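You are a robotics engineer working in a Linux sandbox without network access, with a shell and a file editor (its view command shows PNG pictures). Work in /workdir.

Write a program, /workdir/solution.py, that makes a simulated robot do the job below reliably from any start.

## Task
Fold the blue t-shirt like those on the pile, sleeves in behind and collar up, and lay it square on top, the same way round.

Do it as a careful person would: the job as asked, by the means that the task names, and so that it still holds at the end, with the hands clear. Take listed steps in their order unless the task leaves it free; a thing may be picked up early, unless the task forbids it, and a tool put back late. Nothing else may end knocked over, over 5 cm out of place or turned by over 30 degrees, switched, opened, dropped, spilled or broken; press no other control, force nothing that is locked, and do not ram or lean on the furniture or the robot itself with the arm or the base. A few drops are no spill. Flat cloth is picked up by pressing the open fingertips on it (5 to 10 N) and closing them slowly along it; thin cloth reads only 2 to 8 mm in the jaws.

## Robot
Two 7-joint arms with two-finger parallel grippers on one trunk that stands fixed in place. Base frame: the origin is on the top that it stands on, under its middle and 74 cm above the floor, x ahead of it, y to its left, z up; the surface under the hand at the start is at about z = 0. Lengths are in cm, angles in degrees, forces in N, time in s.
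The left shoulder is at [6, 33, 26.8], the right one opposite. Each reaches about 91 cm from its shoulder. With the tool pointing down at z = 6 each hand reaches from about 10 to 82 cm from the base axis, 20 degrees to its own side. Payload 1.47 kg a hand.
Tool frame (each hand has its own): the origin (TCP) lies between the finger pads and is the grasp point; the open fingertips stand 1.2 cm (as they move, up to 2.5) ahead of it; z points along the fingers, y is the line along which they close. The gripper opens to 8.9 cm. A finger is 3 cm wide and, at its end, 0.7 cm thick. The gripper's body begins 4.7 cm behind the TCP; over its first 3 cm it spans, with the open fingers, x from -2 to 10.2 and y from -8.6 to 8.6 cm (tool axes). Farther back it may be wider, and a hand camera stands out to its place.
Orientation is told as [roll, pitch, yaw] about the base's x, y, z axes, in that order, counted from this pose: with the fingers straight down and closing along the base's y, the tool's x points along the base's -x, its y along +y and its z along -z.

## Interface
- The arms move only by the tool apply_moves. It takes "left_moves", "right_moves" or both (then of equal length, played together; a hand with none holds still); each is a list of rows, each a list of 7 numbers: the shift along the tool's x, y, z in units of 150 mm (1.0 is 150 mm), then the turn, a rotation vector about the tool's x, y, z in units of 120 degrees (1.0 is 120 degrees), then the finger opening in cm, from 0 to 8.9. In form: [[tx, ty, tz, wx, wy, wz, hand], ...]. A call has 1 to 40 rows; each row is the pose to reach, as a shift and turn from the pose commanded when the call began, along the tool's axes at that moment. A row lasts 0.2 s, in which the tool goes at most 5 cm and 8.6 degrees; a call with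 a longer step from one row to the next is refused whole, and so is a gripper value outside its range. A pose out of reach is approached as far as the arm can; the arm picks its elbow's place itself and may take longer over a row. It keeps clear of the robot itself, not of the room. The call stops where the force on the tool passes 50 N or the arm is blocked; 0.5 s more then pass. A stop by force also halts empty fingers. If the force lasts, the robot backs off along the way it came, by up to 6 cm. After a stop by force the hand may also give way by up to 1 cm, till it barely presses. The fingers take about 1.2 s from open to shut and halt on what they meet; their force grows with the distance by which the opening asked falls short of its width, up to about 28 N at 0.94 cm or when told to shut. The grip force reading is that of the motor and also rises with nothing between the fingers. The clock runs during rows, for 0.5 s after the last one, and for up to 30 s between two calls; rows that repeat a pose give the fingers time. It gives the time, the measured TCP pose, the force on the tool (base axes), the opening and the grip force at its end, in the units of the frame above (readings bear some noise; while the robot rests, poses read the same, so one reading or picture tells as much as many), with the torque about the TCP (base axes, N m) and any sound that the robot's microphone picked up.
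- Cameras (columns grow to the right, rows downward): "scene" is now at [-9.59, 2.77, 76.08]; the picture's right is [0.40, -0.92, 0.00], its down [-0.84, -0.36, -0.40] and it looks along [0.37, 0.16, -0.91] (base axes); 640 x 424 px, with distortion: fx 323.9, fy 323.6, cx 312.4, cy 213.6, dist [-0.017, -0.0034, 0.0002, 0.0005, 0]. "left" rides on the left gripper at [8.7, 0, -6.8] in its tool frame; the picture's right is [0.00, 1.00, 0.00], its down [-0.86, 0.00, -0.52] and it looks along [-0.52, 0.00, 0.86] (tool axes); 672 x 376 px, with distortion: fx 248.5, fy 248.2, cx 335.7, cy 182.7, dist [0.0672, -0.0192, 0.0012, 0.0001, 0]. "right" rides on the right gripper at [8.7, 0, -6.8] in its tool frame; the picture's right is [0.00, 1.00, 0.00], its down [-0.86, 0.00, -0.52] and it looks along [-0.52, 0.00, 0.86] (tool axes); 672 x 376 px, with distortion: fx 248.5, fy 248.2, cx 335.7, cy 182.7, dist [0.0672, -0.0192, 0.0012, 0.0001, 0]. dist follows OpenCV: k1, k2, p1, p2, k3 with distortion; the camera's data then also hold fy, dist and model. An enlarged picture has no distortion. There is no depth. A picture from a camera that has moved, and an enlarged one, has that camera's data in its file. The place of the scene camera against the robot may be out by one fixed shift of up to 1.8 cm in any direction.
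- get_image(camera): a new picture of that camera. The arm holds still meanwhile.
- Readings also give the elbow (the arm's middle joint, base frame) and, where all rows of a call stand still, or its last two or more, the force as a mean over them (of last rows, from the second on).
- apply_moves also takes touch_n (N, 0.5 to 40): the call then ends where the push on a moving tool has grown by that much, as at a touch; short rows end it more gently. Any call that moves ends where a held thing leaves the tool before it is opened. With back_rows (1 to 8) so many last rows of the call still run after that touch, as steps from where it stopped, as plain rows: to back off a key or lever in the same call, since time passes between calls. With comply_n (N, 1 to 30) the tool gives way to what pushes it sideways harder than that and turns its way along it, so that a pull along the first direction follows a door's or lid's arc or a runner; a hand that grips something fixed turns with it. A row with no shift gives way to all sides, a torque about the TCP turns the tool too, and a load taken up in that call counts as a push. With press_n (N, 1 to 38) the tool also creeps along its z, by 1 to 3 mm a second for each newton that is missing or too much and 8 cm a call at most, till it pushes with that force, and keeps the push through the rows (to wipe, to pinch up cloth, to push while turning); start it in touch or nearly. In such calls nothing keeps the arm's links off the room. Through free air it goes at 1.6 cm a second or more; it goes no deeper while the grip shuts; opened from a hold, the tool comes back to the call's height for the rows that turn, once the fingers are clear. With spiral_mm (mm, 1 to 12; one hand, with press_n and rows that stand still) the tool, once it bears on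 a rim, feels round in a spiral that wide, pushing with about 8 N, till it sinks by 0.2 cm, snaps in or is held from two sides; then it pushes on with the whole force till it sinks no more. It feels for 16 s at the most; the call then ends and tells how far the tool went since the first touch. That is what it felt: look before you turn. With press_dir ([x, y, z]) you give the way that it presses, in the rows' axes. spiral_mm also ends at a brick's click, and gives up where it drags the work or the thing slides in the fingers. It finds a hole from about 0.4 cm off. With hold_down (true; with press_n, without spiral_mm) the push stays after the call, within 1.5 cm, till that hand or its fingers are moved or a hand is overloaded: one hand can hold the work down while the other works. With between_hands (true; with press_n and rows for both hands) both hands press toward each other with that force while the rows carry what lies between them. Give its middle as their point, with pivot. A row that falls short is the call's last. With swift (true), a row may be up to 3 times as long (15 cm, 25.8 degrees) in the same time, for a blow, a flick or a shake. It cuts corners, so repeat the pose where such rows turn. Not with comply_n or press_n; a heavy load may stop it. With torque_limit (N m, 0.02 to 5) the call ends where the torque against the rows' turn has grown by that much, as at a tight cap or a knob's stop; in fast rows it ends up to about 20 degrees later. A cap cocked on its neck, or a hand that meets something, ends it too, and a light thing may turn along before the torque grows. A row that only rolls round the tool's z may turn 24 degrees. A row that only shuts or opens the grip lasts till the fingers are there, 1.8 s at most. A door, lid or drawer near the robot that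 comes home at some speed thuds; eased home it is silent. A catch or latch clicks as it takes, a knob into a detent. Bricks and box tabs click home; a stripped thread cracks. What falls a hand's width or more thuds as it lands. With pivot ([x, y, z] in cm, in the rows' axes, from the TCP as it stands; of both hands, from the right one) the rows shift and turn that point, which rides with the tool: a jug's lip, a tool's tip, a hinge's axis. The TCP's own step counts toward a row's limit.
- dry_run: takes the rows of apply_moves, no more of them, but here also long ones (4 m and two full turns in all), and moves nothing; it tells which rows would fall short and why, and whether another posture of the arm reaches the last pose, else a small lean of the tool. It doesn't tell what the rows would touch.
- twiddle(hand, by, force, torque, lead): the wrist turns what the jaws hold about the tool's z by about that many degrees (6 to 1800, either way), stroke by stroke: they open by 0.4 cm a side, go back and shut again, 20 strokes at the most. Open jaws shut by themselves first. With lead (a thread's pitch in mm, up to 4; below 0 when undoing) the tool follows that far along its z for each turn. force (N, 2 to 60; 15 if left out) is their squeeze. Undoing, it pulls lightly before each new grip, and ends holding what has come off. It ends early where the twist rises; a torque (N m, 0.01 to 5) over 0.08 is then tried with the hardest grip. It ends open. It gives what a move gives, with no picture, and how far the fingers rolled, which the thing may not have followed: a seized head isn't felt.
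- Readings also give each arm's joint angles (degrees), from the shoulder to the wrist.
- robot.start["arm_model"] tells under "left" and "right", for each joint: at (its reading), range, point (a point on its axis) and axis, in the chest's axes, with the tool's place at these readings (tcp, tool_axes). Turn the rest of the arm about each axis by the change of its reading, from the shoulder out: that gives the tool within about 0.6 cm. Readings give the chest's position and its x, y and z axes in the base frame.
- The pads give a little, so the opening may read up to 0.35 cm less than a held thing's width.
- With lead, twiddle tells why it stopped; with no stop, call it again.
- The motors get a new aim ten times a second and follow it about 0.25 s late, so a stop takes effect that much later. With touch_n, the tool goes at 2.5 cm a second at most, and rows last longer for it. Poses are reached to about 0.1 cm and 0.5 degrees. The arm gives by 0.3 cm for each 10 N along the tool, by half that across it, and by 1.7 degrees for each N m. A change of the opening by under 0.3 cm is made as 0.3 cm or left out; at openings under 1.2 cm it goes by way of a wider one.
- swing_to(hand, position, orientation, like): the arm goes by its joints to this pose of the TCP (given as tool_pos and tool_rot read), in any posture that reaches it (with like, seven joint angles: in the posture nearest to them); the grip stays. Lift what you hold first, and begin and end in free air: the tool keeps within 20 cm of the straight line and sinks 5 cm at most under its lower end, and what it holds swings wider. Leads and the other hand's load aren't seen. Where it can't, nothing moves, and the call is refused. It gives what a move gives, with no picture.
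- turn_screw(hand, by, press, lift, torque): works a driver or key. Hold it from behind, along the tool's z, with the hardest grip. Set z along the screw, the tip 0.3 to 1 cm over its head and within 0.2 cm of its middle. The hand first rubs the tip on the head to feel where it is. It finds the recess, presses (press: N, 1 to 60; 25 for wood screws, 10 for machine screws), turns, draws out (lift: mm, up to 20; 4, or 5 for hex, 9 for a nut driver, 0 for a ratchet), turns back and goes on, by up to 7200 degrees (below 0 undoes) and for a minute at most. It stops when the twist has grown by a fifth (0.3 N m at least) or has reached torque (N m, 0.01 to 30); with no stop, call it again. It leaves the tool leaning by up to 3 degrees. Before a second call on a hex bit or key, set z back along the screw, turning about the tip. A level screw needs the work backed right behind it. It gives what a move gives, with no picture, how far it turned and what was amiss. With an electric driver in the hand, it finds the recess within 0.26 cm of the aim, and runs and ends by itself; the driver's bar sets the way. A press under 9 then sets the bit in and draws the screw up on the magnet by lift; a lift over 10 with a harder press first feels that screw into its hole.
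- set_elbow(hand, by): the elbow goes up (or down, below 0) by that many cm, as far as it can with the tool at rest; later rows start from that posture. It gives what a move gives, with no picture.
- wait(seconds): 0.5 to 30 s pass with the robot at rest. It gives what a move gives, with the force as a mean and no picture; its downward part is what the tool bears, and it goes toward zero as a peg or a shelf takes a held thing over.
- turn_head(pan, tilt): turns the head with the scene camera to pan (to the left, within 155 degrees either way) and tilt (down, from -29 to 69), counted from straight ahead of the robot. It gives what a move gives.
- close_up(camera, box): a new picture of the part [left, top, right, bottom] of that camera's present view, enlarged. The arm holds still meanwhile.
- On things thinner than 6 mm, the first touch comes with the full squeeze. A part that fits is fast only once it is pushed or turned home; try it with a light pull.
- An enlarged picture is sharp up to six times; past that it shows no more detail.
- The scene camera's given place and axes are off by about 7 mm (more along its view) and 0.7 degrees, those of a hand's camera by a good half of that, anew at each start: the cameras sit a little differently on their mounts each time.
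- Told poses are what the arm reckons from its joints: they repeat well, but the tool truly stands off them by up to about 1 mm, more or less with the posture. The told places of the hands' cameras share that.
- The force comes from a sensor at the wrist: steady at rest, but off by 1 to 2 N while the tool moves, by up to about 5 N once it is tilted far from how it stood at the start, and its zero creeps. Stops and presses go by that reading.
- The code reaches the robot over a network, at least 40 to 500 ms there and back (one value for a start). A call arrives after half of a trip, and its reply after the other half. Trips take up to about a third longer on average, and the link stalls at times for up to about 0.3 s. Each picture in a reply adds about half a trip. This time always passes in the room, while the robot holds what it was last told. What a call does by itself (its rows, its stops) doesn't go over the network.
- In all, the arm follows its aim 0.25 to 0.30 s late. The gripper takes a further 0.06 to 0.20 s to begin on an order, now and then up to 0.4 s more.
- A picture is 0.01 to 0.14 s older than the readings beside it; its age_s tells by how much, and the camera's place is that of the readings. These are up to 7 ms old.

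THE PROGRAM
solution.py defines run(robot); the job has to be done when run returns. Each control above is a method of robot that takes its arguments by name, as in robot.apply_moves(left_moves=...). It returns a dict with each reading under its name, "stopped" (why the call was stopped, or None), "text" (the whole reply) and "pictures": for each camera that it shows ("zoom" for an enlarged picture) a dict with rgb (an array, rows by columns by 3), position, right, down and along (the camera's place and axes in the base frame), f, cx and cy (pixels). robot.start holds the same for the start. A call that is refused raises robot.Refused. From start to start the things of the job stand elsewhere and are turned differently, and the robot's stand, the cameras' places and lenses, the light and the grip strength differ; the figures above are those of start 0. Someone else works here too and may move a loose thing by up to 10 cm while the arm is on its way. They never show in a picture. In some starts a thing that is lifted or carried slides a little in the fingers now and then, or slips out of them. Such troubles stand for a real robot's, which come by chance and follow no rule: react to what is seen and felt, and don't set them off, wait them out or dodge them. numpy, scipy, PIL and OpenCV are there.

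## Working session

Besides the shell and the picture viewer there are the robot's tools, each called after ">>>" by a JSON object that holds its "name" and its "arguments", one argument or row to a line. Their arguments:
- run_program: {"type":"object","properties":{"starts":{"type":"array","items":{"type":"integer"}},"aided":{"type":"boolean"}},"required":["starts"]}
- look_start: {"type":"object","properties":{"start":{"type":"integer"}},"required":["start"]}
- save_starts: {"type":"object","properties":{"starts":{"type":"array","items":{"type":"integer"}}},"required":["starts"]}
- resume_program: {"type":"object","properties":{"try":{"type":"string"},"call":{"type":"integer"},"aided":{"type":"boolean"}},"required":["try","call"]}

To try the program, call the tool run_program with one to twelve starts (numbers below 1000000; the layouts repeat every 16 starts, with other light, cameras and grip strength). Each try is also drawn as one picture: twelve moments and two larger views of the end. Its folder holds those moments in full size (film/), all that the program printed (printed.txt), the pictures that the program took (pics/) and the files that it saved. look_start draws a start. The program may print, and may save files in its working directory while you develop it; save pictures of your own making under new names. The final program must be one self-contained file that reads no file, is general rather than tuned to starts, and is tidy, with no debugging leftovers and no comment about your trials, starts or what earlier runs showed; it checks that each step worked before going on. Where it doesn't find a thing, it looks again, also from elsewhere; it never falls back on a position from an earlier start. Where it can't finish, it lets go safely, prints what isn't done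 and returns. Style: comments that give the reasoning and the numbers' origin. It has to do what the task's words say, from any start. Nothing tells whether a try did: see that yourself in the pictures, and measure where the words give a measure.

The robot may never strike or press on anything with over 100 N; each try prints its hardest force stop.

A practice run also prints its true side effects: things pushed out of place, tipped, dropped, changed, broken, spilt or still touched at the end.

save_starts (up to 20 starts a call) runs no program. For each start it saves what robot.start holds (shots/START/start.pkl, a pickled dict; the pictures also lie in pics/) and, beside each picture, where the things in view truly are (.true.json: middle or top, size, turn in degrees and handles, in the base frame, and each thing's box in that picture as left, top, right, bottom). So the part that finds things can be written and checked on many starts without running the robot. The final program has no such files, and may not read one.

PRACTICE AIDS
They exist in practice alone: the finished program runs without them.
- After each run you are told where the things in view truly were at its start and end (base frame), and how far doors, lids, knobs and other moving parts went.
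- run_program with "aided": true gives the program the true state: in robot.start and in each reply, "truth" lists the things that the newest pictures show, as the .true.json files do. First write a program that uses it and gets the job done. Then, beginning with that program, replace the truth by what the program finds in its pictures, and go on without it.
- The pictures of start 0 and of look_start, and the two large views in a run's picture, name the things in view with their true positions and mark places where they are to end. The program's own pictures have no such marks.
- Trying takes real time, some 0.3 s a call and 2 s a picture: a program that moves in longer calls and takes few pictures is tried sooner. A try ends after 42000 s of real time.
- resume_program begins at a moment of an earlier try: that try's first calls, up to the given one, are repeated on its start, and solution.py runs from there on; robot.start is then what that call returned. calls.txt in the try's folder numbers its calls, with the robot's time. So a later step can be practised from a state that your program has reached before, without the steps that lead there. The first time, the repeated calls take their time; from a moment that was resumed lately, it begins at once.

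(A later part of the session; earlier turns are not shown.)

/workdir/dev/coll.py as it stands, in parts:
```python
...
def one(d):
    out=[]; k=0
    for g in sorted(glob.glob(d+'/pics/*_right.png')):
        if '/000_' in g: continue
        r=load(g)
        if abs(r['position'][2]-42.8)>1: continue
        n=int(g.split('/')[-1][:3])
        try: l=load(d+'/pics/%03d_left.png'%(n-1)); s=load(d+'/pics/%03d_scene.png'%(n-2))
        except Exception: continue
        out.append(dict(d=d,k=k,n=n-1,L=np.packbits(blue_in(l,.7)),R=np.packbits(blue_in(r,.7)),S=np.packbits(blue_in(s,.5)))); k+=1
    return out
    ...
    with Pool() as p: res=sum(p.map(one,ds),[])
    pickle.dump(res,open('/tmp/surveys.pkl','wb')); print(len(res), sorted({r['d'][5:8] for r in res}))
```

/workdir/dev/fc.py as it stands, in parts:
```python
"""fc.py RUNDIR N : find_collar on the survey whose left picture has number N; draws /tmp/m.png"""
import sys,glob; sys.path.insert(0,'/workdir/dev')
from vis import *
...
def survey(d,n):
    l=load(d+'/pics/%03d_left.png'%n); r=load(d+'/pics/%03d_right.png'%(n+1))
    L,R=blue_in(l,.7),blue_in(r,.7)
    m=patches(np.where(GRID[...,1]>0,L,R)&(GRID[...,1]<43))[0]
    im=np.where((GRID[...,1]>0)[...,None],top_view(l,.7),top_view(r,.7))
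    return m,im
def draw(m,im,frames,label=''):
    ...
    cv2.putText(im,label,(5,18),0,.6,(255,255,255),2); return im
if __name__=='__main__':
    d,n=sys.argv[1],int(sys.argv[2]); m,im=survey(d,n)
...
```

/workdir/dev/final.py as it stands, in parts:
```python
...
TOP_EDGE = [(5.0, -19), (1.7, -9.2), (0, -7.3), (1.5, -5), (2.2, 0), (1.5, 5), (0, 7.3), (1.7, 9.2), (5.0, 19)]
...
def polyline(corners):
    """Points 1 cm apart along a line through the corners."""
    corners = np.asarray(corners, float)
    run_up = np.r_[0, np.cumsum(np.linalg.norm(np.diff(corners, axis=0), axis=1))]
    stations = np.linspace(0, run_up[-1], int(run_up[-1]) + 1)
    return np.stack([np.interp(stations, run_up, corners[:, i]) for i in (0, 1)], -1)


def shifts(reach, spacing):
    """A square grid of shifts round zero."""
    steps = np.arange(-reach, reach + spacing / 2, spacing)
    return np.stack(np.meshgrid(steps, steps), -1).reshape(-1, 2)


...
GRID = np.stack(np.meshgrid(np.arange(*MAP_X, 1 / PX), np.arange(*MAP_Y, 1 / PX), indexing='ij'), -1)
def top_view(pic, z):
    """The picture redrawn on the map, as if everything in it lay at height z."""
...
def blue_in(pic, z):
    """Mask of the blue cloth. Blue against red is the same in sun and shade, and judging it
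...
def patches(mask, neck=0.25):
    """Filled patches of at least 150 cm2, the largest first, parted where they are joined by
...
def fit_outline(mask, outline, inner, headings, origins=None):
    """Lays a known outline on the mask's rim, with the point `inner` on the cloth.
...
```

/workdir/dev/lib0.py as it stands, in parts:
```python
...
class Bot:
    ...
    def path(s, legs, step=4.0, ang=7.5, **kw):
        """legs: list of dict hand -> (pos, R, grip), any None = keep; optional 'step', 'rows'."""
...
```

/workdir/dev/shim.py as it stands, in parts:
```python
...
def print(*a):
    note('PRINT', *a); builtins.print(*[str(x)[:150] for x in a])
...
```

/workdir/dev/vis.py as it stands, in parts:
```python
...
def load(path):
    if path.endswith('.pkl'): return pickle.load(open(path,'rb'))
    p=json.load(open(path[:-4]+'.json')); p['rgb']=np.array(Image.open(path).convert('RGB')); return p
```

```bash
cd /workdir; cat > dev/coll2.py <<'EOF'
import sys,glob,pickle; sys.path.insert(0,'/workdir/dev')
from fc import *
from multiprocessing import Pool
sh=GRID.shape[:2]
def un(b): return np.unpackbits(b)[:sh[0]*sh[1]].reshape(sh)>0
def one(r):
    L,R,S=un(r['L']),un(r['R']),un(r['S']); lim=GRID[...,1]<(43 if r['k']<3 else 19)
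    m=patches(np.where(GRID[...,1]>0,L,R)&lim)[0]
    a=fit_outline(m,polyline(TOP_EDGE),(8,0),range(-30,31,5))
    hs=patches(S,neck=1.0); c=GRID[m].mean(0); h=min(hs,key=lambda p:np.linalg.norm(GRID[p]-c,axis=1).min())
    b=fit_outline(h,polyline(TOP_EDGE),(8,0),range(-30,31,5))
    c=fit_outline(m,polyline(TOP_EDGE),(8,0),[b[0][2]],b[0][:2]+shifts(4,.5))
    return r['d'][5:],r['k'],r['n'],a,b,c
if __name__=='__main__':
    res=[r for r in pickle.load(open('/tmp/surveys.pkl','rb')) if r['k']>0]
    np.set_printoptions(precision=1,suppress=True,floatmode='fixed')
    with Pool() as p: out=p.map(one,res)
    for d,k,n,a,b,c in out: print('%-13s %d %3d hand %-20s %.2f | head %-20s %.2f | seeded %-20s %.2f'%(d,k,n,a[0],a[1],b[0]-a[0],b[1],c[0]-a[0],c[1]))
EOF
time python3 dev/coll2.py
```

```text
037_start100  1  19 hand [28.8  0.6 -0.4]     0.21 | head [-0.4  0.3 -0.7]     0.20 | seeded [-0.0 -0.0 -0.0]     0.21
037_start100  2  38 hand [19.0 -9.2 -0.2]     0.14 | head [-0.5  0.7 -0.9]     0.14 | seeded [ 0.0  0.0 -0.0]     0.14
037_start100  3  59 hand [19.0 -9.2 -0.2]     0.14 | head [-0.5  0.6 -0.8]     0.14 | seeded [ 0.0  0.1 -0.2]     0.14
037_start101  1  19 hand [29.8  1.2 -2.5]     0.17 | head [ 1.0 -1.0  1.7]     0.13 | seeded [-0.0 -0.5  0.5]     0.17
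037_start101  2  38 hand [18.1 -9.5 -0.8]     0.26 | head [ 1.2 -1.0  1.9]     0.16 | seeded [-0.0  0.0 -0.0]     0.26
037_start101  3  60 hand [18.1 -9.4 -0.8]     0.25 | head [ 1.2 -1.0  2.0]     0.16 | seeded [-0.0 -0.0  0.0]     0.25
037_start102  1  20 hand [29.0  1.5 -2.5]     0.24 | head [0.7 1.0 1.2]        0.24 | seeded [-0.0  0.1 -0.1]     0.24
037_start102  2  39 hand [20.0 -9.8 -1.3]     0.24 | head [1.0 1.2 1.4]        0.18 | seeded [-0.0 -0.0  0.0]     0.24
037_start102  3  61 hand [20.0 -9.8 -1.3]     0.24 | head [1.0 1.3 1.4]        0.17 | seeded [ 0.0 -0.2  0.3]     0.25
037_start103  1  20 hand [29.2 -0.6  1.2]     0.16 | head [ 0.9 -1.1 -2.1]     0.16 | seeded [-0.0  0.0  0.0]     0.16
037_start103  2  39 hand [18.1 -9.3  0.7]     0.21 | head [ 0.6 -1.0 -2.9]     0.17 | seeded [ 0.0  0.0 -0.0]     0.21
037_start103  3  71 hand [18.1 -9.0  0.3]     0.22 | head [ 0.6 -1.1 -2.6]     0.17 | seeded [ 0.0  0.1 -0.1]     0.22
037_start104  1  20 hand [28.9  1.7 -1.6]     0.16 | head [ 0.2  0.7 -1.1]     0.12 | seeded [-0.0  0.0  0.0]     0.16
037_start104  2  40 hand [17.2 -9.3  1.2]     0.27 | head [ 0.3  0.7 -1.5]     0.18 | seeded [-0.0 -0.0 -0.1]     0.27
037_start104  3  72 hand [17.2 -9.3  0.9]     0.27 | head [ 0.3  0.8 -1.5]     0.17 | seeded [ 0.0 -0.1  0.2]     0.27
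037_start105  1  20 hand [29.1  1.4 -2.0]     0.18 | head [ 0.7 -0.0 -0.5]     0.12 | seeded [-0.0 -0.0  0.1]     0.18
037_start105  2  39 hand [18.6 -9.4  0.1]     0.13 | head [ 0.7  0.3 -0.6]     0.13 | seeded [ 0.0  0.0 -0.1]     0.13
037_start105  3  62 hand [18.6 -9.6  0.4]     0.12 | head [ 0.7  0.5 -0.9]     0.13 | seeded [-0.0 -0.0 -0.0]     0.12
037_start106  1  20 hand [29.3  1.1 -2.5]     0.23 | head [0.8 0.2 1.7]        0.12 | seeded [ 0.1  0.5 -0.5]     0.22
037_start106  2  39 hand [ 19.2 -10.2  -0.2]  0.13 | head [1.0 1.1 1.1]        0.12 | seeded [ 0.0 -0.0  0.1]     0.13
037_start106  3  62 hand [ 19.2 -10.2   0.0]  0.13 | head [1.0 1.1 0.9]        0.12 | seeded [-0.0 -0.0 -0.0]     0.13
037_start107  1  20 hand [30.0  0.5  1.0]     0.14 | head [ 0.1 -0.2 -0.9]     0.09 | seeded [-0.0  0.0 -0.0]     0.14
037_start107  2  40 hand [19.3 -9.9 -0.6]     0.21 | head [-0.3 -0.0 -1.5]     0.10 | seeded [ 0.0  0.0 -0.1]     0.21
037_start107  3  75 hand [19.3 -9.7 -0.9]     0.22 | head [-0.3 -0.2 -1.2]     0.10 | seeded [ 0.1 -0.0 -0.1]     0.22
037_start96   1  19 hand [29.0  1.8 -2.9]     0.15 | head [-0.7  1.1  1.0]     0.12 | seeded [-0.0 -0.0  0.1]     0.15
037_start96   2  38 hand [ 19.8 -10.3  -1.1]  0.13 | head [-0.6  1.9  0.4]     0.10 | seeded [ 0.0  0.1 -0.2]     0.13
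037_start96   3  73 hand [ 19.8 -10.2  -1.2]  0.12 | head [-0.7  1.9  0.5]     0.10 | seeded [-0.0  0.0 -0.0]     0.12
037_start97   1  20 hand [29.0  2.6 -3.9]     0.24 | head [-1.2 -1.3 -0.2]     0.12 | seeded [ 0.0 -0.9  1.3]     0.24
037_start97   2  40 hand [ 19.2 -11.5   2.4]  0.26 | head [-1.6  0.8 -2.4]     0.17 | seeded [ 0.0  0.0 -0.0]     0.26
037_start97   3  72 hand [ 19.3 -11.7   1.8]  0.28 | head [-1.7  1.2 -2.1]     0.16 | seeded [-0.1  0.1  0.8]     0.28
037_start98   1  20 hand [29.6 -0.4  1.2]     0.14 | head [ 0.1 -0.1 -1.4]     0.13 | seeded [-0.0  0.0 -0.0]     0.14
037_start98   2  39 hand [20.0 -8.6 -1.1]     0.17 | head [-0.1 -0.2 -2.1]     0.18 | seeded [ 0.0 -0.0 -0.0]     0.17
037_start98   3  72 hand [20.0 -8.6 -1.0]     0.17 | head [-0.0 -0.3 -1.8]     0.18 | seeded [-0.0 -0.0  0.1]     0.17
037_start99   1  20 hand [28.4  1.8 -4.2]     0.27 | head [ 0.6 -0.3  2.1]     0.09 | seeded [ 0.0 -0.0  0.0]     0.27
037_start99   2  39 hand [ 17.3 -10.3   0.7]  0.41 | head [1.0 0.5 0.9]        0.19 | seeded [-0.0 -0.0  0.0]     0.41
037_start99   3  60 hand [ 17.4 -10.2   0.5]  0.42 | head [0.9 0.4 1.3]        0.18 | seeded [ 0.0  0.0 -0.2]     0.42
038_start103  1  20 hand [28.3  0.4  0.0]     0.18 | head [ 1.0 -1.1 -2.2]     0.16 | seeded [-0.0  0.0  0.1]     0.18
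038_start103  2  39 hand [17.0 -9.2 -0.7]     0.17 | head [ 0.6 -1.0 -2.1]     0.15 | seeded [ 0.0  0.0 -0.0]     0.17
038_start103  3  71 hand [17.0 -9.1 -0.8]     0.17 | head [ 0.6 -1.1 -2.0]     0.14 | seeded [ 0.0  0.0 -0.1]     0.17
038_start108  1  20 hand [29.2  0.1  0.5]     0.20 | head [ 0.5  0.4 -1.7]     0.17 | seeded [ 0.0  0.2 -0.3]     0.20
038_start108  2  39 hand [18.5 -9.1 -1.2]     0.18 | head [ 0.5  0.2 -1.1]     0.11 | seeded [-0.0 -0.0  0.1]     0.18
038_start108  3  60 hand [18.5 -9.3 -1.1]     0.17 | head [ 0.5  0.3 -1.2]     0.11 | seeded [ 0.0  0.0 -0.0]     0.18
038_start109  1  20 hand [29.2  1.2 -3.3]     0.23 | head [-1.6  1.1  0.3]     0.18 | seeded [-0.0 -0.0  0.2]     0.23
038_start109  2  40 hand [ 19.6 -10.2   0.3]  0.11 | head [-1.7  1.5 -0.1]     0.08 | seeded [-0.0 -0.0  0.3]     0.11
038_start109  3  63 hand [ 19.6 -10.2   0.4]  0.11 | head [-1.7  1.5 -0.2]     0.08 | seeded [-0.0 -0.1  0.1]     0.11
038_start110  1  19 hand [28.5  1.0 -0.4]     0.22 | head [ 3.1  0.9 -2.3]     0.11 | seeded [ 0.0 -0.7  0.7]     0.20
038_start110  2  38 hand [ 17.6 -10.2   0.3]  0.20 | head [ 2.5  1.6 -2.5]     0.17 | seeded [ 0.0  0.0 -0.2]     0.21
038_start110  3  62 hand [ 17.5 -10.3   0.5]  0.20 | head [ 2.6  1.8 -2.7]     0.17 | seeded [ 0.0  0.0 -0.1]     0.20
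038_start111  1  20 hand [30.1  0.2 -0.0]     0.13 | head [-1.0 -0.7 -0.4]     0.17 | seeded [-0.0  0.0  0.1]     0.13
038_start111  2  39 hand [19.1 -9.4 -0.7]     0.14 | head [-1.0 -0.7 -0.6]     0.16 | seeded [ 0.0 -0.0  0.0]     0.14
038_start111  3  64 hand [19.1 -9.4 -1.1]     0.15 | head [-1.0 -0.7 -0.3]     0.17 | seeded [0.0 0.0 0.1]        0.15
038_start112  1  19 hand [29.9  0.9 -0.3]     0.19 | head [ 0.2  0.6 -0.7]     0.23 | seeded [-0.0 -0.0  0.1]     0.19
038_start112  2  38 hand [19.6 -9.8 -0.5]     0.12 | head [ 0.1  1.0 -0.5]     0.12 | seeded [ 0.0 -0.0  0.0]     0.12
038_start112  3  74 hand [19.6 -9.6 -0.8]     0.12 | head [ 0.2  0.8 -0.3]     0.12 | seeded [-0.0 -0.0  0.0]     0.11
038_start114  1  20 hand [28.5  1.5 -0.4]     0.09 | head [-1.4  2.0 -1.2]     0.10 | seeded [-0.0  0.1 -0.1]     0.09
038_start114  2  39 hand [18.3 -9.4 -1.5]     0.09 | head [-1.4  1.7  0.0]     0.12 | seeded [-0.0 -0.0  0.0]     0.09
038_start114  3  71 hand [18.3 -9.4 -1.4]     0.09 | head [-1.4  1.8 -0.0]     0.11 | seeded [ 0.0  0.0 -0.0]     0.09
038_start116  1  19 hand [28.1  2.7 -1.9]     0.18 | head [-0.7 -1.7 -0.5]     0.15 | seeded [-0.0  0.0  0.0]     0.18
038_start116  2  38 hand [ 20.3 -10.5   0.3]  0.19 | head [-1.0 -0.5 -1.4]     0.15 | seeded [-0.0  0.0 -0.0]     0.19
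038_start116  3  59 hand [ 20.4 -10.5   0.1]  0.17 | head [-1.0 -0.7 -1.3]     0.15 | seeded [ 0.0 -0.0 -0.1]     0.17
038_start117  1  19 hand [29.6  0.3 -0.2]     0.21 | head [0.2 1.2 1.3]        0.21 | seeded [ 0.0 -0.0 -0.0]     0.21
038_start117  2  38 hand [18.9 -9.8 -0.1]     0.12 | head [ 0.3  2.0 -0.2]     0.15 | seeded [-0.0  0.0 -0.0]     0.12
038_start117  3  61 hand [ 18.9 -10.0   0.1]  0.12 | head [ 0.3  2.1 -0.1]     0.15 | seeded [ 0.0  0.0 -0.0]     0.12
038_start118  1  19 hand [29.5  1.1 -1.5]     0.17 | head [ 0.9  1.2 -1.1]     0.11 | seeded [ 0.0 -0.0  0.0]     0.17
038_start118  2  38 hand [17.2 -8.7 -1.1]     0.11 | head [0.7 0.5 0.1]        0.10 | seeded [-0.0 -0.0 -0.1]     0.11
038_start118  3  61 hand [17.2 -8.7 -1.1]     0.11 | head [ 0.7  0.9 -0.2]     0.10 | seeded [-0.0  0.0 -0.0]     0.11
038_start97   1  20 hand [29.0 -0.0  0.1]     0.22 | head [-1.2  0.8 -2.9]     0.13 | seeded [-0.0  0.7 -0.7]     0.24
038_start97   2  40 hand [19.0 -9.0 -0.3]     0.28 | head [-1.4  0.8 -2.4]     0.10 | seeded [-0.0 -0.0  0.1]     0.28
038_start97   3  72 hand [18.9 -8.5 -0.8]     0.28 | head [-1.3  0.4 -2.0]     0.10 | seeded [-0.0 -0.0 -0.0]     0.28
038_start99   1  20 hand [28.1  1.6 -4.0]     0.25 | head [ 0.5 -0.6  2.2]     0.11 | seeded [-0.0  0.0 -0.2]     0.25
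038_start99   2  39 hand [ 17.7 -10.0   0.2]  0.25 | head [0.8 0.0 2.0]        0.12 | seeded [-0.0 -0.0 -0.0]     0.25
038_start99   3  60 hand [ 17.7 -10.0   0.1]  0.24 | head [ 0.8 -0.0  2.0]     0.13 | seeded [-0.0 -0.0  0.0]     0.24
039_start119  1  20 hand [28.8  1.4 -1.9]     0.13 | head [ 0.3  1.0 -0.2]     0.10 | seeded [ 0.0  0.3 -0.4]     0.13
039_start119  2  39 hand [18.2 -9.4 -0.3]     0.09 | head [ 0.5  1.6 -0.3]     0.11 | seeded [ 0.0  0.0 -0.0]     0.09
039_start119  3  72 hand [18.3 -9.2 -0.6]     0.09 | head [ 0.5  1.4 -0.1]     0.11 | seeded [ 0.0 -0.0  0.0]     0.09
039_start120  1  20 hand [29.4  0.7 -1.8]     0.20 | head [0.5 0.3 1.6]        0.19 | seeded [-0.0  0.0  0.0]     0.20
039_start120  2  39 hand [ 19.3 -10.8   2.1]  0.14 | head [ 0.6  1.3 -0.5]     0.20 | seeded [-0.0 -0.0 -0.0]     0.14
039_start120  3  71 hand [ 19.3 -10.8   2.0]  0.15 | head [ 0.5  1.2 -0.4]     0.20 | seeded [ 0.0 -0.0  0.0]     0.15
039_start121  1  20 hand [30.0 -9.5 13.7]     0.33 | head [ -0.7  14.7 -21.2]  0.18 | seeded [ -1.1  13.5 -15.6]  0.42
039_start121  2  39 hand [ 22.4 -12.6   9.0]  0.59 | head [ 1.4 -6.7 11.0]     0.62 | seeded [ 1.7 -5.3  9.7]     0.56
039_start121  3  56 hand [ 30.1 -22.9  18.9]  0.54 | head [-2.7  8.0 -8.3]     0.55 | seeded [-1.9  7.6 -7.1]     0.65
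039_start121  4  59 hand [ 29.1 -20.0  15.5]  0.60 | head [-1.5  4.3 -4.7]     0.54 | seeded [-0.9  4.8 -3.7]     0.64
039_start121  5  62 hand [ 29.7 -21.8  17.6]  0.54 | head [-2.3  6.9 -7.0]     0.55 | seeded [-1.3  5.8 -5.4]     0.63
039_start121  6  65 hand [ 30.2 -23.0  18.7]  0.55 | head [-2.6  7.3 -7.8]     0.54 | seeded [-2.0  7.8 -7.0]     0.64
039_start121  7  68 hand [ 30.1 -22.9  18.8]  0.55 | head [-2.5  7.3 -8.2]     0.54 | seeded [-1.9  7.4 -7.0]     0.64
039_start122  1  20 hand [28.6  0.4 -0.4]     0.20 | head [-0.1 -0.3 -0.3]     0.22 | seeded [ 0.0  0.0 -0.0]     0.20
039_start122  2  39 hand [17.9 -9.8 -1.0]     0.13 | head [ 0.2  0.1 -0.2]     0.19 | seeded [ 0.0 -0.0 -0.1]     0.13
039_start122  3  71 hand [17.9 -9.7 -1.2]     0.13 | head [ 0.3 -0.1 -0.0]     0.20 | seeded [-0.0  0.0  0.0]     0.13
039_start123  1  19 hand [29.0  2.3 -1.8]     0.10 | head [-2.9 -1.8 -0.1]     0.10 | seeded [ 0.0 -0.0  0.0]     0.10
039_start123  2  38 hand [ 17.7 -10.1  -0.7]  0.14 | head [-2.9 -0.7 -0.7]     0.15 | seeded [-0.0 -0.0  0.0]     0.14
039_start123  3  74 hand [17.7 -9.9 -0.7]     0.13 | head [-2.9 -0.8 -0.8]     0.14 | seeded [-0.0 -0.0  0.0]     0.13
039_start124  1  20 hand [29.0  0.5  0.0]     0.11 | head [-0.0 -0.3 -0.2]     0.10 | seeded [ 0.0 -0.0  0.0]     0.11
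039_start124  2  39 hand [19.0 -8.8 -0.7]     0.09 | head [-0.2 -0.2 -0.4]     0.09 | seeded [ 0.0  0.0 -0.0]     0.09
039_start124  3  61 hand [19.1 -8.7 -0.8]     0.09 | head [-0.2 -0.4 -0.2]     0.09 | seeded [ 0.0  0.0 -0.0]     0.09
039_start125  1  20 hand [29.1  0.6 -0.5]     0.23 | head [ 1.8 -0.1 -2.2]     0.16 | seeded [ 0.0 -0.8  0.9]     0.23
039_start125  2  39 hand [15.5 -8.3 -1.3]     0.40 | head [ 1.8 -0.8 -0.7]     0.09 | seeded [ 0.0  0.0 -0.1]     0.40
039_start125  3  61 hand [15.5 -8.5 -1.1]     0.40 | head [ 1.8 -0.6 -0.8]     0.09 | seeded [0.0 0.0 0.0]        0.40
039_start126  1  19 hand [29.4  2.1 -3.0]     0.10 | head [-1.0 -1.4  0.9]     0.10 | seeded [-0.0 -0.0  0.0]     0.10
039_start126  2  38 hand [18.7 -9.6 -0.6]     0.14 | head [-0.5 -0.8  1.2]     0.12 | seeded [ 0.0  0.0 -0.0]     0.14
039_start126  3  61 hand [18.7 -9.5 -0.7]     0.14 | head [-0.6 -0.9  1.2]     0.12 | seeded [-0.0  0.0 -0.0]     0.14
039_start127  1  20 hand [29.7  0.7 -1.0]     0.13 | head [0.3 0.2 1.3]        0.13 | seeded [-0.0 -0.0  0.0]     0.13
039_start127  2  39 hand [ 19.6 -10.5   0.1]  0.11 | head [0.5 1.0 0.6]        0.15 | seeded [ 0.0 -0.0  0.1]     0.11
039_start127  3  64 hand [ 19.7 -10.5   0.2]  0.12 | head [0.5 1.0 0.5]        0.14 | seeded [-0.0  0.0 -0.0]     0.12
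039_start128  1  19 hand [29.5 -0.5  2.3]     0.17 | head [ 0.8  2.1 -2.3]     0.18 | seeded [ 0.0 -0.0 -0.0]     0.17
039_start128  2  38 hand [16.2 -8.4 -1.0]     0.25 | head [ 0.6  1.6 -0.3]     0.22 | seeded [-0.0  0.0 -0.0]     0.25
039_start128  3  73 hand [16.2 -8.3 -0.8]     0.26 | head [ 0.6  1.8 -0.8]     0.23 | seeded [ 0.0 -0.0  0.1]     0.26
039_start129  1  20 hand [29.6 -1.3  1.0]     0.24 | head [ 0.0  1.8 -2.1]     0.16 | seeded [-0.0  1.1 -1.3]     0.26
039_start129  2  39 hand [15.8 -8.5 -1.4]     0.25 | head [-0.1  0.9 -1.3]     0.12 | seeded [ 0.0 -0.0  0.0]     0.25
039_start129  3  72 hand [15.9 -8.5 -1.6]     0.25 | head [-0.2  0.8 -1.0]     0.12 | seeded [-0.0  0.0  0.0]     0.25
039_start130  1  19 hand [28.9  0.7 -0.2]     0.20 | head [ 1.6 -0.1 -1.7]     0.21 | seeded [-0.0  0.0 -0.0]     0.20
039_start130  2  38 hand [18.8 -8.5 -1.1]     0.14 | head [ 1.2 -0.2 -0.8]     0.17 | seeded [-0.0 -0.0 -0.0]     0.14
039_start130  3  71 hand [18.8 -8.4 -1.1]     0.14 | head [ 1.3 -0.3 -0.9]     0.17 | seeded [ 0.0 -0.0  0.0]     0.14
real	0m8.389s
user	0m12.381s
sys	0m1.110s
```

```bash
cd /workdir; cat > dev/coll3.py <<'EOF'
import sys,glob,pickle; sys.path.insert(0,'/workdir/dev')
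from fc import *
from coll2 import un
from multiprocessing import Pool
def one(r):
    L,R,S=un(r['L']),un(r['R']),un(r['S']); lim=GRID[...,1]<(43 if r['k']<3 else 19)
    m=patches(np.where(GRID[...,1]>0,L,R)&lim)[0]
    hs=patches(S,neck=1.0); c=GRID[m].mean(0); h=min(hs,key=lambda p:np.linalg.norm(GRID[p]-c,axis=1).min())
    b=fit_outline(h,polyline(TOP_EDGE),(8,0),range(-30,31,5))
    f=lambda m:fit_outline(m,polyline(TOP_EDGE),(8,0),[b[0][2]],b[0][:2]+shifts(4,.5))
    return r['d'][5:],r['k'],r['n'],f(m),b,f(patches(L&lim)[0]),f(patches(R&lim)[0])
if __name__=='__main__':
    res=[r for r in pickle.load(open('/tmp/surveys.pkl','rb')) if r['k'] in (1,2)]
    res.sort(key=lambda r:r['k'])
    np.set_printoptions(precision=1,suppress=True,floatmode='fixed')
    with Pool() as p: out=p.map(one,res)
    for d,k,n,a,b,l,r in out: print('%-13s %d stitched %-20s %.2f | head %-17s %.2f | L %-17s %.2f | R %-17s %.2f | mean %s'%(d,k,a[0],a[1],b[0]-a[0],b[1],l[0]-a[0],l[1],r[0]-a[0],r[1],(l[0]+r[0])/2-a[0]))
    for k in (1,2):
        o=[x for x in out if x[1]==k and x[4][1]<.4]
        for name,i in (('stitched',3),('head',4),('L',5),('R',6)):
            F=np.array([x[i][0] for x in o]); print(k,name,F.mean(0),F.std(0))
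        F=np.array([(x[5][0]+x[6][0])/2 for x in o]); print(k,'mean',F.mean(0),F.std(0))
EOF
time python3 dev/coll3.py
rm -f /tmp/m.png; python3 - <<'EOF'
import sys; sys.path.insert(0,'/workdir/dev')
from fc import *
ims=[]
for d,n in (('runs/039_start121',20),('runs/039_start125',39)):
    row=[]
    for f,z in (('%03d_left.png'%n,.7),('%03d_right.png'%(n+1),.7),('%03d_scene.png'%(n-1),.5)):
        p=load(d+'/pics/'+f); m=patches(blue_in(p,z)&(GRID[...,1]<43))[0]
        fr,miss=fit_outline(m,polyline(TOP_EDGE),(8,0),range(-30,31,5))
        row.append(cv2.resize(draw(m,top_view(p,z),[fr],'%s %.2f'%(np.round(fr,1),miss)),None,fx=.75,fy=.75,interpolation=cv2.INTER_AREA))
    ims.append(np.hstack(row))
Image.fromarray(np.vstack(ims)).save('/tmp/m.png')
EOF
```

```text
037_start100  1 stitched [28.8  0.6 -0.5]     0.21 | head [-0.4  0.3 -0.7]  0.20 | L [-0.1  0.3 -1.0]  0.21 | R [ 0.1 -0.0 -0.9]  0.17 | mean [-0.0  0.1 -1.0]
037_start101  1 stitched [29.8  0.8 -2.0]     0.17 | head [ 1.0 -0.6  1.2]  0.13 | L [0.5 0.5 1.7]     0.13 | R [-0.4  0.1  0.9]  0.12 | mean [0.0 0.3 1.3]
037_start102  1 stitched [29.0  1.6 -2.6]     0.24 | head [0.7 1.0 1.3]     0.24 | L [ 0.3 -0.4  1.9]  0.24 | R [-0.2  0.1  1.1]  0.14 | mean [ 0.0 -0.2  1.5]
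037_start103  1 stitched [29.2 -0.6  1.2]     0.16 | head [ 0.9 -1.2 -2.1]  0.16 | L [-0.4  0.9 -1.6]  0.15 | R [ 0.4 -0.1 -2.0]  0.16 | mean [ 0.0  0.4 -1.8]
037_start104  1 stitched [28.9  1.7 -1.5]     0.16 | head [ 0.2  0.7 -1.2]  0.12 | L [-0.2  0.5 -1.1]  0.12 | R [ 0.6 -0.3 -2.8]  0.14 | mean [ 0.2  0.1 -1.9]
037_start105  1 stitched [29.1  1.4 -1.9]     0.18 | head [ 0.8  0.0 -0.6]  0.12 | L [ 0.2  1.0 -0.4]  0.13 | R [ 0.3 -0.4 -1.2]  0.10 | mean [ 0.2  0.3 -0.8]
037_start106  1 stitched [29.4  1.6 -3.0]     0.22 | head [ 0.6 -0.3  2.2]  0.12 | L [0.6 0.2 2.3]     0.13 | R [-0.2 -1.6  1.0]  0.13 | mean [ 0.2 -0.7  1.7]
037_start107  1 stitched [29.9  0.6  0.9]     0.14 | head [ 0.1 -0.2 -0.9]  0.09 | L [-0.2  0.6 -1.7]  0.09 | R [ 0.5 -0.2 -2.1]  0.11 | mean [ 0.1  0.2 -1.9]
037_start96   1 stitched [29.0  1.7 -2.7]     0.15 | head [-0.6  1.1  0.8]  0.12 | L [0.4 0.0 1.7]     0.14 | R [-0.2 -0.9  0.8]  0.13 | mean [ 0.1 -0.5  1.2]
037_start97   1 stitched [29.0  1.6 -2.5]     0.24 | head [-1.2 -0.4 -1.5]  0.12 | L [ 0.1  1.0 -0.8]  0.14 | R [ 0.4 -1.2 -1.2]  0.12 | mean [ 0.3 -0.1 -1.0]
037_start98   1 stitched [29.6 -0.4  1.2]     0.14 | head [ 0.1 -0.1 -1.4]  0.13 | L [-0.2  0.6 -1.6]  0.12 | R [ 0.4  0.1 -1.8]  0.15 | mean [ 0.1  0.4 -1.7]
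037_start99   1 stitched [28.4  1.8 -4.1]     0.27 | head [ 0.6 -0.3  2.0]  0.09 | L [ 0.7 -0.2  3.1]  0.09 | R [-0.5 -0.8  2.2]  0.10 | mean [ 0.1 -0.5  2.7]
038_start103  1 stitched [28.3  0.4  0.1]     0.18 | head [ 1.0 -1.1 -2.3]  0.16 | L [-0.2  0.9 -1.5]  0.15 | R [ 0.4 -0.1 -2.0]  0.15 | mean [ 0.1  0.4 -1.7]
038_start108  1 stitched [29.2  0.3  0.2]     0.20 | head [ 0.5  0.2 -1.4]  0.17 | L [-0.1  1.4 -1.6]  0.21 | R [ 0.5 -0.1 -2.6]  0.17 | mean [ 0.2  0.7 -2.1]
038_start109  1 stitched [29.2  1.2 -3.1]     0.23 | head [-1.6  1.1  0.1]  0.18 | L [0.2 0.7 0.5]     0.19 | R [-0.0 -0.9 -0.4]  0.21 | mean [ 0.1 -0.1  0.1]
038_start110  1 stitched [28.5  0.3  0.3]     0.20 | head [ 3.0  1.7 -3.0]  0.11 | L [-0.1  2.3 -2.6]  0.14 | R [ 0.5  0.3 -2.9]  0.11 | mean [ 0.2  1.3 -2.7]
038_start111  1 stitched [30.1  0.2  0.0]     0.13 | head [-0.9 -0.7 -0.5]  0.17 | L [0.0 0.3 0.6]     0.16 | R [ 0.2 -0.2 -1.3]  0.19 | mean [ 0.1  0.1 -0.4]
038_start112  1 stitched [29.9  0.9 -0.2]     0.19 | head [ 0.2  0.6 -0.8]  0.23 | L [ 0.0  0.6 -0.3]  0.24 | R [ 0.2 -0.3 -1.3]  0.20 | mean [ 0.1  0.1 -0.8]
038_start114  1 stitched [28.4  1.6 -0.5]     0.09 | head [-1.3  1.9 -1.1]  0.10 | L [ 0.0  0.2 -0.2]  0.11 | R [ 0.1  0.1 -0.5]  0.10 | mean [ 0.1  0.1 -0.3]
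038_start116  1 stitched [28.1  2.8 -1.9]     0.18 | head [-0.7 -1.7 -0.5]  0.15 | L [-0.0  0.4 -0.5]  0.15 | R [ 0.5 -1.1 -0.8]  0.14 | mean [ 0.2 -0.4 -0.7]
038_start117  1 stitched [29.6  0.3 -0.2]     0.21 | head [0.2 1.2 1.3]     0.21 | L [0.2 0.7 1.0]     0.25 | R [ 0.1 -1.0  0.6]  0.19 | mean [ 0.1 -0.2  0.8]
038_start118  1 stitched [29.5  1.1 -1.5]     0.17 | head [ 0.9  1.2 -1.2]  0.11 | L [-0.1 -0.5 -0.1]  0.11 | R [ 0.1  0.4 -0.4]  0.12 | mean [-0.0 -0.0 -0.3]
038_start97   1 stitched [29.0  0.6 -0.6]     0.24 | head [-1.2  0.1 -2.2]  0.13 | L [ 0.1  1.9 -1.7]  0.15 | R [ 0.4 -0.7 -1.9]  0.13 | mean [ 0.3  0.6 -1.8]
038_start99   1 stitched [28.1  1.6 -4.2]     0.25 | head [ 0.5 -0.6  2.3]  0.11 | L [ 0.7 -0.2  3.4]  0.12 | R [-0.6 -0.9  2.7]  0.12 | mean [ 0.0 -0.6  3.1]
039_start119  1 stitched [28.8  1.7 -2.3]     0.13 | head [0.3 0.7 0.3]     0.10 | L [ 0.1  0.7 -0.4]  0.12 | R [ 0.1 -0.6 -0.4]  0.10 | mean [ 0.1  0.1 -0.4]
039_start120  1 stitched [29.4  0.7 -1.8]     0.20 | head [0.5 0.3 1.6]     0.19 | L [0.2 0.0 1.7]     0.22 | R [-0.0 -1.6  1.9]  0.23 | mean [ 0.1 -0.8  1.8]
039_start121  1 stitched [28.9  4.1 -1.9]     0.42 | head [ 0.4  1.1 -5.6]  0.18 | L [-0.9  0.2 -4.4]  0.14 | R [ 1.1  0.7 -4.5]  0.12 | mean [ 0.1  0.5 -4.5]
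039_start122  1 stitched [28.6  0.4 -0.5]     0.20 | head [-0.1 -0.3 -0.3]  0.22 | L [-0.1  1.2 -1.4]  0.20 | R [ 0.3 -0.2 -1.7]  0.16 | mean [ 0.1  0.5 -1.5]
039_start123  1 stitched [29.0  2.3 -1.8]     0.10 | head [-2.9 -1.8 -0.2]  0.10 | L [0.1 0.7 0.0]     0.12 | R [-0.0 -0.6  0.7]  0.08 | mean [0.1 0.0 0.4]
039_start124  1 stitched [29.0  0.5  0.1]     0.11 | head [-0.0 -0.3 -0.3]  0.10 | L [-0.0  0.5 -0.6]  0.09 | R [ 0.3 -0.3 -1.0]  0.10 | mean [ 0.1  0.1 -0.8]
039_start125  1 stitched [29.1 -0.2  0.4]     0.23 | head [ 1.8  0.6 -3.1]  0.16 | L [-0.1  1.9 -1.9]  0.15 | R [ 0.5  0.1 -2.9]  0.16 | mean [ 0.2  1.0 -2.4]
039_start126  1 stitched [29.4  2.1 -3.0]     0.10 | head [-1.0 -1.3  0.9]  0.10 | L [0.2 0.1 0.7]     0.10 | R [-0.1 -0.3  0.3]  0.09 | mean [ 0.0 -0.1  0.5]
039_start127  1 stitched [29.7  0.7 -1.0]     0.13 | head [0.3 0.3 1.2]     0.13 | L [0.2 0.0 1.1]     0.10 | R [-0.1 -0.7  1.2]  0.09 | mean [ 0.0 -0.4  1.2]
039_start128  1 stitched [29.5 -0.5  2.3]     0.17 | head [ 0.8  2.1 -2.3]  0.18 | L [-0.2  1.2 -1.7]  0.18 | R [ 0.4 -0.0 -2.3]  0.19 | mean [ 0.1  0.6 -2.0]
039_start129  1 stitched [29.5 -0.2 -0.2]     0.26 | head [ 0.0  0.6 -0.9]  0.16 | L [ 0.1  1.5 -0.3]  0.22 | R [ 0.5 -1.3 -1.4]  0.21 | mean [ 0.3  0.1 -0.8]
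039_start130  1 stitched [28.9  0.7 -0.2]     0.20 | head [ 1.6 -0.1 -1.7]  0.21 | L [-0.0  1.2 -1.2]  0.25 | R [ 0.4 -0.1 -2.3]  0.22 | mean [ 0.2  0.6 -1.7]
037_start100  2 stitched [19.0 -9.2 -0.2]     0.14 | head [-0.5  0.7 -0.8]  0.14 | L [-0.4  0.5 -1.5]  0.17 | R [ 0.1  0.4 -0.8]  0.08 | mean [-0.2  0.4 -1.2]
037_start101  2 stitched [18.1 -9.5 -0.8]     0.26 | head [ 1.2 -1.0  2.0]  0.16 | L [ 1.0 -0.1  2.6]  0.15 | R [-0.2 -0.2  1.5]  0.15 | mean [ 0.4 -0.2  2.1]
037_start102  2 stitched [20.0 -9.8 -1.3]     0.24 | head [1.0 1.2 1.4]     0.18 | L [0.7 0.1 1.7]     0.13 | R [-0.2  0.1  1.9]  0.13 | mean [0.2 0.1 1.8]
037_start103  2 stitched [18.1 -9.3  0.6]     0.21 | head [ 0.6 -1.0 -2.9]  0.17 | L [-0.6  1.0 -2.4]  0.12 | R [ 0.2  0.2 -2.3]  0.14 | mean [-0.2  0.6 -2.4]
037_start104  2 stitched [17.2 -9.3  1.1]     0.27 | head [ 0.3  0.7 -1.3]  0.18 | L [-0.5  0.3 -1.6]  0.18 | R [ 0.4 -0.0 -2.8]  0.12 | mean [-0.1  0.1 -2.2]
037_start105  2 stitched [18.6 -9.4  0.0]     0.13 | head [ 0.7  0.3 -0.5]  0.13 | L [ 0.9 -0.5  2.2]  0.46 | R [ 0.1  0.0 -1.0]  0.11 | mean [ 0.5 -0.2  0.6]
037_start106  2 stitched [ 19.2 -10.2  -0.0]  0.13 | head [1.0 1.1 0.9]     0.12 | L [1.1 1.5 1.9]     0.15 | R [-0.0  0.0  0.2]  0.11 | mean [0.6 0.7 1.0]
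037_start107  2 stitched [19.3 -9.9 -0.7]     0.21 | head [-0.3 -0.0 -1.4]  0.10 | L [-0.7  1.1 -2.1]  0.09 | R [ 0.3  0.1 -1.7]  0.12 | mean [-0.2  0.6 -1.9]
037_start96   2 stitched [ 19.8 -10.2  -1.3]  0.13 | head [-0.7  1.8  0.6]  0.10 | L [0.8 1.2 1.0]     0.13 | R [-0.1  0.2  0.6]  0.13 | mean [0.3 0.7 0.8]
037_start97   2 stitched [ 19.2 -11.5   2.3]  0.26 | head [-1.6  0.8 -2.3]  0.17 | L [-0.1  3.4 -3.2]  0.26 | R [ 0.3  0.0 -2.1]  0.13 | mean [ 0.1  1.7 -2.7]
037_start98   2 stitched [20.0 -8.6 -1.1]     0.17 | head [-0.1 -0.2 -2.1]  0.18 | L [-0.5  0.4 -1.6]  0.17 | R [ 0.1 -0.2 -1.0]  0.17 | mean [-0.2  0.1 -1.3]
037_start99   2 stitched [ 17.3 -10.3   0.8]  0.41 | head [1.0 0.5 0.9]     0.19 | L [1.6 0.6 2.5]     0.19 | R [-0.1  0.1  2.2]  0.16 | mean [0.8 0.4 2.4]
038_start103  2 stitched [17.0 -9.2 -0.7]     0.17 | head [ 0.5 -1.0 -2.1]  0.15 | L [-0.5  0.9 -1.0]  0.15 | R [ 0.1  0.0 -1.3]  0.13 | mean [-0.2  0.4 -1.2]
038_start108  2 stitched [18.5 -9.2 -1.1]     0.18 | head [ 0.5  0.2 -1.2]  0.11 | L [ 0.0  1.5 -1.1]  0.13 | R [ 0.3  0.1 -1.7]  0.09 | mean [ 0.2  0.8 -1.4]
038_start109  2 stitched [ 19.6 -10.2   0.5]  0.11 | head [-1.7  1.5 -0.3]  0.08 | L [ 0.3  1.3 -0.5]  0.14 | R [ 0.1 -0.1 -0.6]  0.08 | mean [ 0.2  0.6 -0.6]
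038_start110  2 stitched [ 17.6 -10.2   0.2]  0.21 | head [ 2.5  1.6 -2.3]  0.17 | L [-0.2  2.6 -2.2]  0.18 | R [ 0.2  0.2 -1.7]  0.15 | mean [ 0.0  1.4 -2.0]
038_start111  2 stitched [19.1 -9.4 -0.7]     0.14 | head [-1.0 -0.7 -0.7]  0.16 | L [0.1 0.2 0.7]     0.13 | R [ 0.0  0.0 -0.5]  0.15 | mean [0.1 0.1 0.1]
038_start112  2 stitched [19.6 -9.8 -0.5]     0.12 | head [ 0.1  1.0 -0.5]  0.12 | L [ 0.2  1.3 -0.8]  0.12 | R [ 0.1  0.0 -0.9]  0.08 | mean [ 0.1  0.6 -0.9]
038_start114  2 stitched [18.3 -9.4 -1.4]     0.09 | head [-1.4  1.8 -0.0]  0.12 | L [0.2 0.6 0.0]     0.13 | R [-0.0  0.1  0.1]  0.12 | mean [0.1 0.3 0.0]
038_start116  2 stitched [ 20.3 -10.5   0.3]  0.19 | head [-1.0 -0.5 -1.4]  0.15 | L [-0.3  1.2 -1.1]  0.12 | R [ 0.2  0.0 -1.4]  0.12 | mean [-0.1  0.6 -1.2]
038_start117  2 stitched [18.9 -9.8 -0.1]     0.12 | head [ 0.3  2.0 -0.2]  0.15 | L [ 0.4  1.5 -0.4]  0.17 | R [ 0.0 -0.0 -0.1]  0.12 | mean [ 0.2  0.7 -0.2]
038_start118  2 stitched [17.2 -8.7 -1.2]     0.11 | head [0.7 0.5 0.2]     0.10 | L [-0.2 -0.9  0.3]  0.08 | R [-0.1  0.1  0.5]  0.10 | mean [-0.1 -0.4  0.4]
038_start97   2 stitched [19.0 -9.0 -0.2]     0.28 | head [-1.4  0.8 -2.5]  0.10 | L [ 0.1  1.8 -1.1]  0.27 | R [ 0.4  0.0 -2.0]  0.14 | mean [ 0.2  0.9 -1.6]
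038_start99   2 stitched [ 17.7 -10.0   0.2]  0.25 | head [0.8 0.0 2.0]     0.12 | L [1.4 0.8 2.6]     0.17 | R [-0.4  0.2  2.2]  0.13 | mean [0.5 0.5 2.4]
039_start119  2 stitched [18.3 -9.4 -0.3]     0.09 | head [ 0.4  1.6 -0.3]  0.11 | L [ 0.4  1.6 -0.4]  0.10 | R [ 0.0 -0.1 -0.1]  0.09 | mean [ 0.2  0.8 -0.3]
039_start120  2 stitched [ 19.3 -10.8   2.1]  0.14 | head [ 0.6  1.3 -0.5]  0.20 | L [ 0.3  1.6 -1.4]  0.16 | R [ 0.0  0.0 -0.2]  0.17 | mean [ 0.2  0.8 -0.8]
039_start121  2 stitched [ 24.1 -17.9  18.8]  0.56 | head [-0.3 -1.4  1.3]  0.62 | L [-1.5 -3.6 -1.9]  0.72 | R [ 0.0 -0.0  0.0]  0.57 | mean [-0.7 -1.8 -0.9]
039_start122  2 stitched [17.9 -9.8 -1.1]     0.13 | head [ 0.2  0.1 -0.1]  0.19 | L [-0.1  1.4 -0.9]  0.18 | R [ 0.1 -0.0 -0.4]  0.12 | mean [ 0.0  0.7 -0.7]
039_start123  2 stitched [ 17.7 -10.1  -0.7]  0.14 | head [-2.9 -0.7 -0.8]  0.15 | L [ 0.5  1.8 -0.1]  0.18 | R [-0.1  0.2  0.4]  0.13 | mean [0.2 1.0 0.2]
039_start124  2 stitched [19.1 -8.8 -0.7]     0.09 | head [-0.2 -0.2 -0.4]  0.09 | L [-0.0  0.6 -0.2]  0.11 | R [ 0.0  0.0 -0.3]  0.10 | mean [ 0.0  0.3 -0.3]
039_start125  2 stitched [15.5 -8.3 -1.4]     0.40 | head [ 1.8 -0.8 -0.6]  0.09 | L [-0.1  0.2 -0.6]  0.25 | R [ 0.4 -0.9 -1.2]  0.20 | mean [ 0.1 -0.4 -0.9]
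039_start126  2 stitched [18.7 -9.6 -0.6]     0.14 | head [-0.5 -0.8  1.2]  0.12 | L [0.7 0.9 1.1]     0.12 | R [-0.1  0.3  0.6]  0.13 | mean [0.3 0.6 0.8]
039_start127  2 stitched [ 19.6 -10.5   0.2]  0.11 | head [0.5 1.0 0.5]     0.15 | L [ 0.4  1.2 -0.2]  0.11 | R [-0.1  0.1  0.6]  0.10 | mean [0.1 0.6 0.2]
039_start128  2 stitched [16.2 -8.4 -1.0]     0.25 | head [ 0.6  1.6 -0.3]  0.22 | L [-0.7  0.9 -1.6]  0.24 | R [ 0.1 -0.1 -1.4]  0.23 | mean [-0.3  0.4 -1.5]
039_start129  2 stitched [15.8 -8.5 -1.4]     0.25 | head [-0.1  0.9 -1.3]  0.12 | L [ 0.4  1.7 -0.6]  0.30 | R [ 0.5 -0.8 -1.7]  0.24 | mean [ 0.5  0.5 -1.2]
039_start130  2 stitched [18.8 -8.5 -1.1]     0.14 | head [ 1.2 -0.2 -0.8]  0.17 | L [-0.0  1.1 -0.5]  0.23 | R [ 0.1 -0.1 -0.8]  0.15 | mean [ 0.1  0.5 -0.6]
1 stitched [29.1  1.0 -1.1] [0.5 1.0 1.5]
1 head [29.2  1.2 -1.6] [1.2 1.3 1.5]
1 L [29.2  1.6 -1.3] [0.6 0.9 1.3]
1 R [29.3  0.6 -1.9] [0.6 1.1 1.3]
1 mean [29.2  1.1 -1.6] [0.5 0.9 1.3]
2 stitched [18.4 -9.6 -0.3] [1.2 0.7 0.9]
2 head [18.5 -9.1 -0.8] [1.3 1.0 1.3]
2 L [18.6 -8.6 -0.6] [1.3 0.8 1.5]
2 R [18.5 -9.6 -0.8] [1.1 0.7 1.4]
2 mean [18.6 -9.1 -0.7] [1.2 0.6 1.4]
real	0m6.120s
user	0m10.029s
sys	0m0.914s
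```

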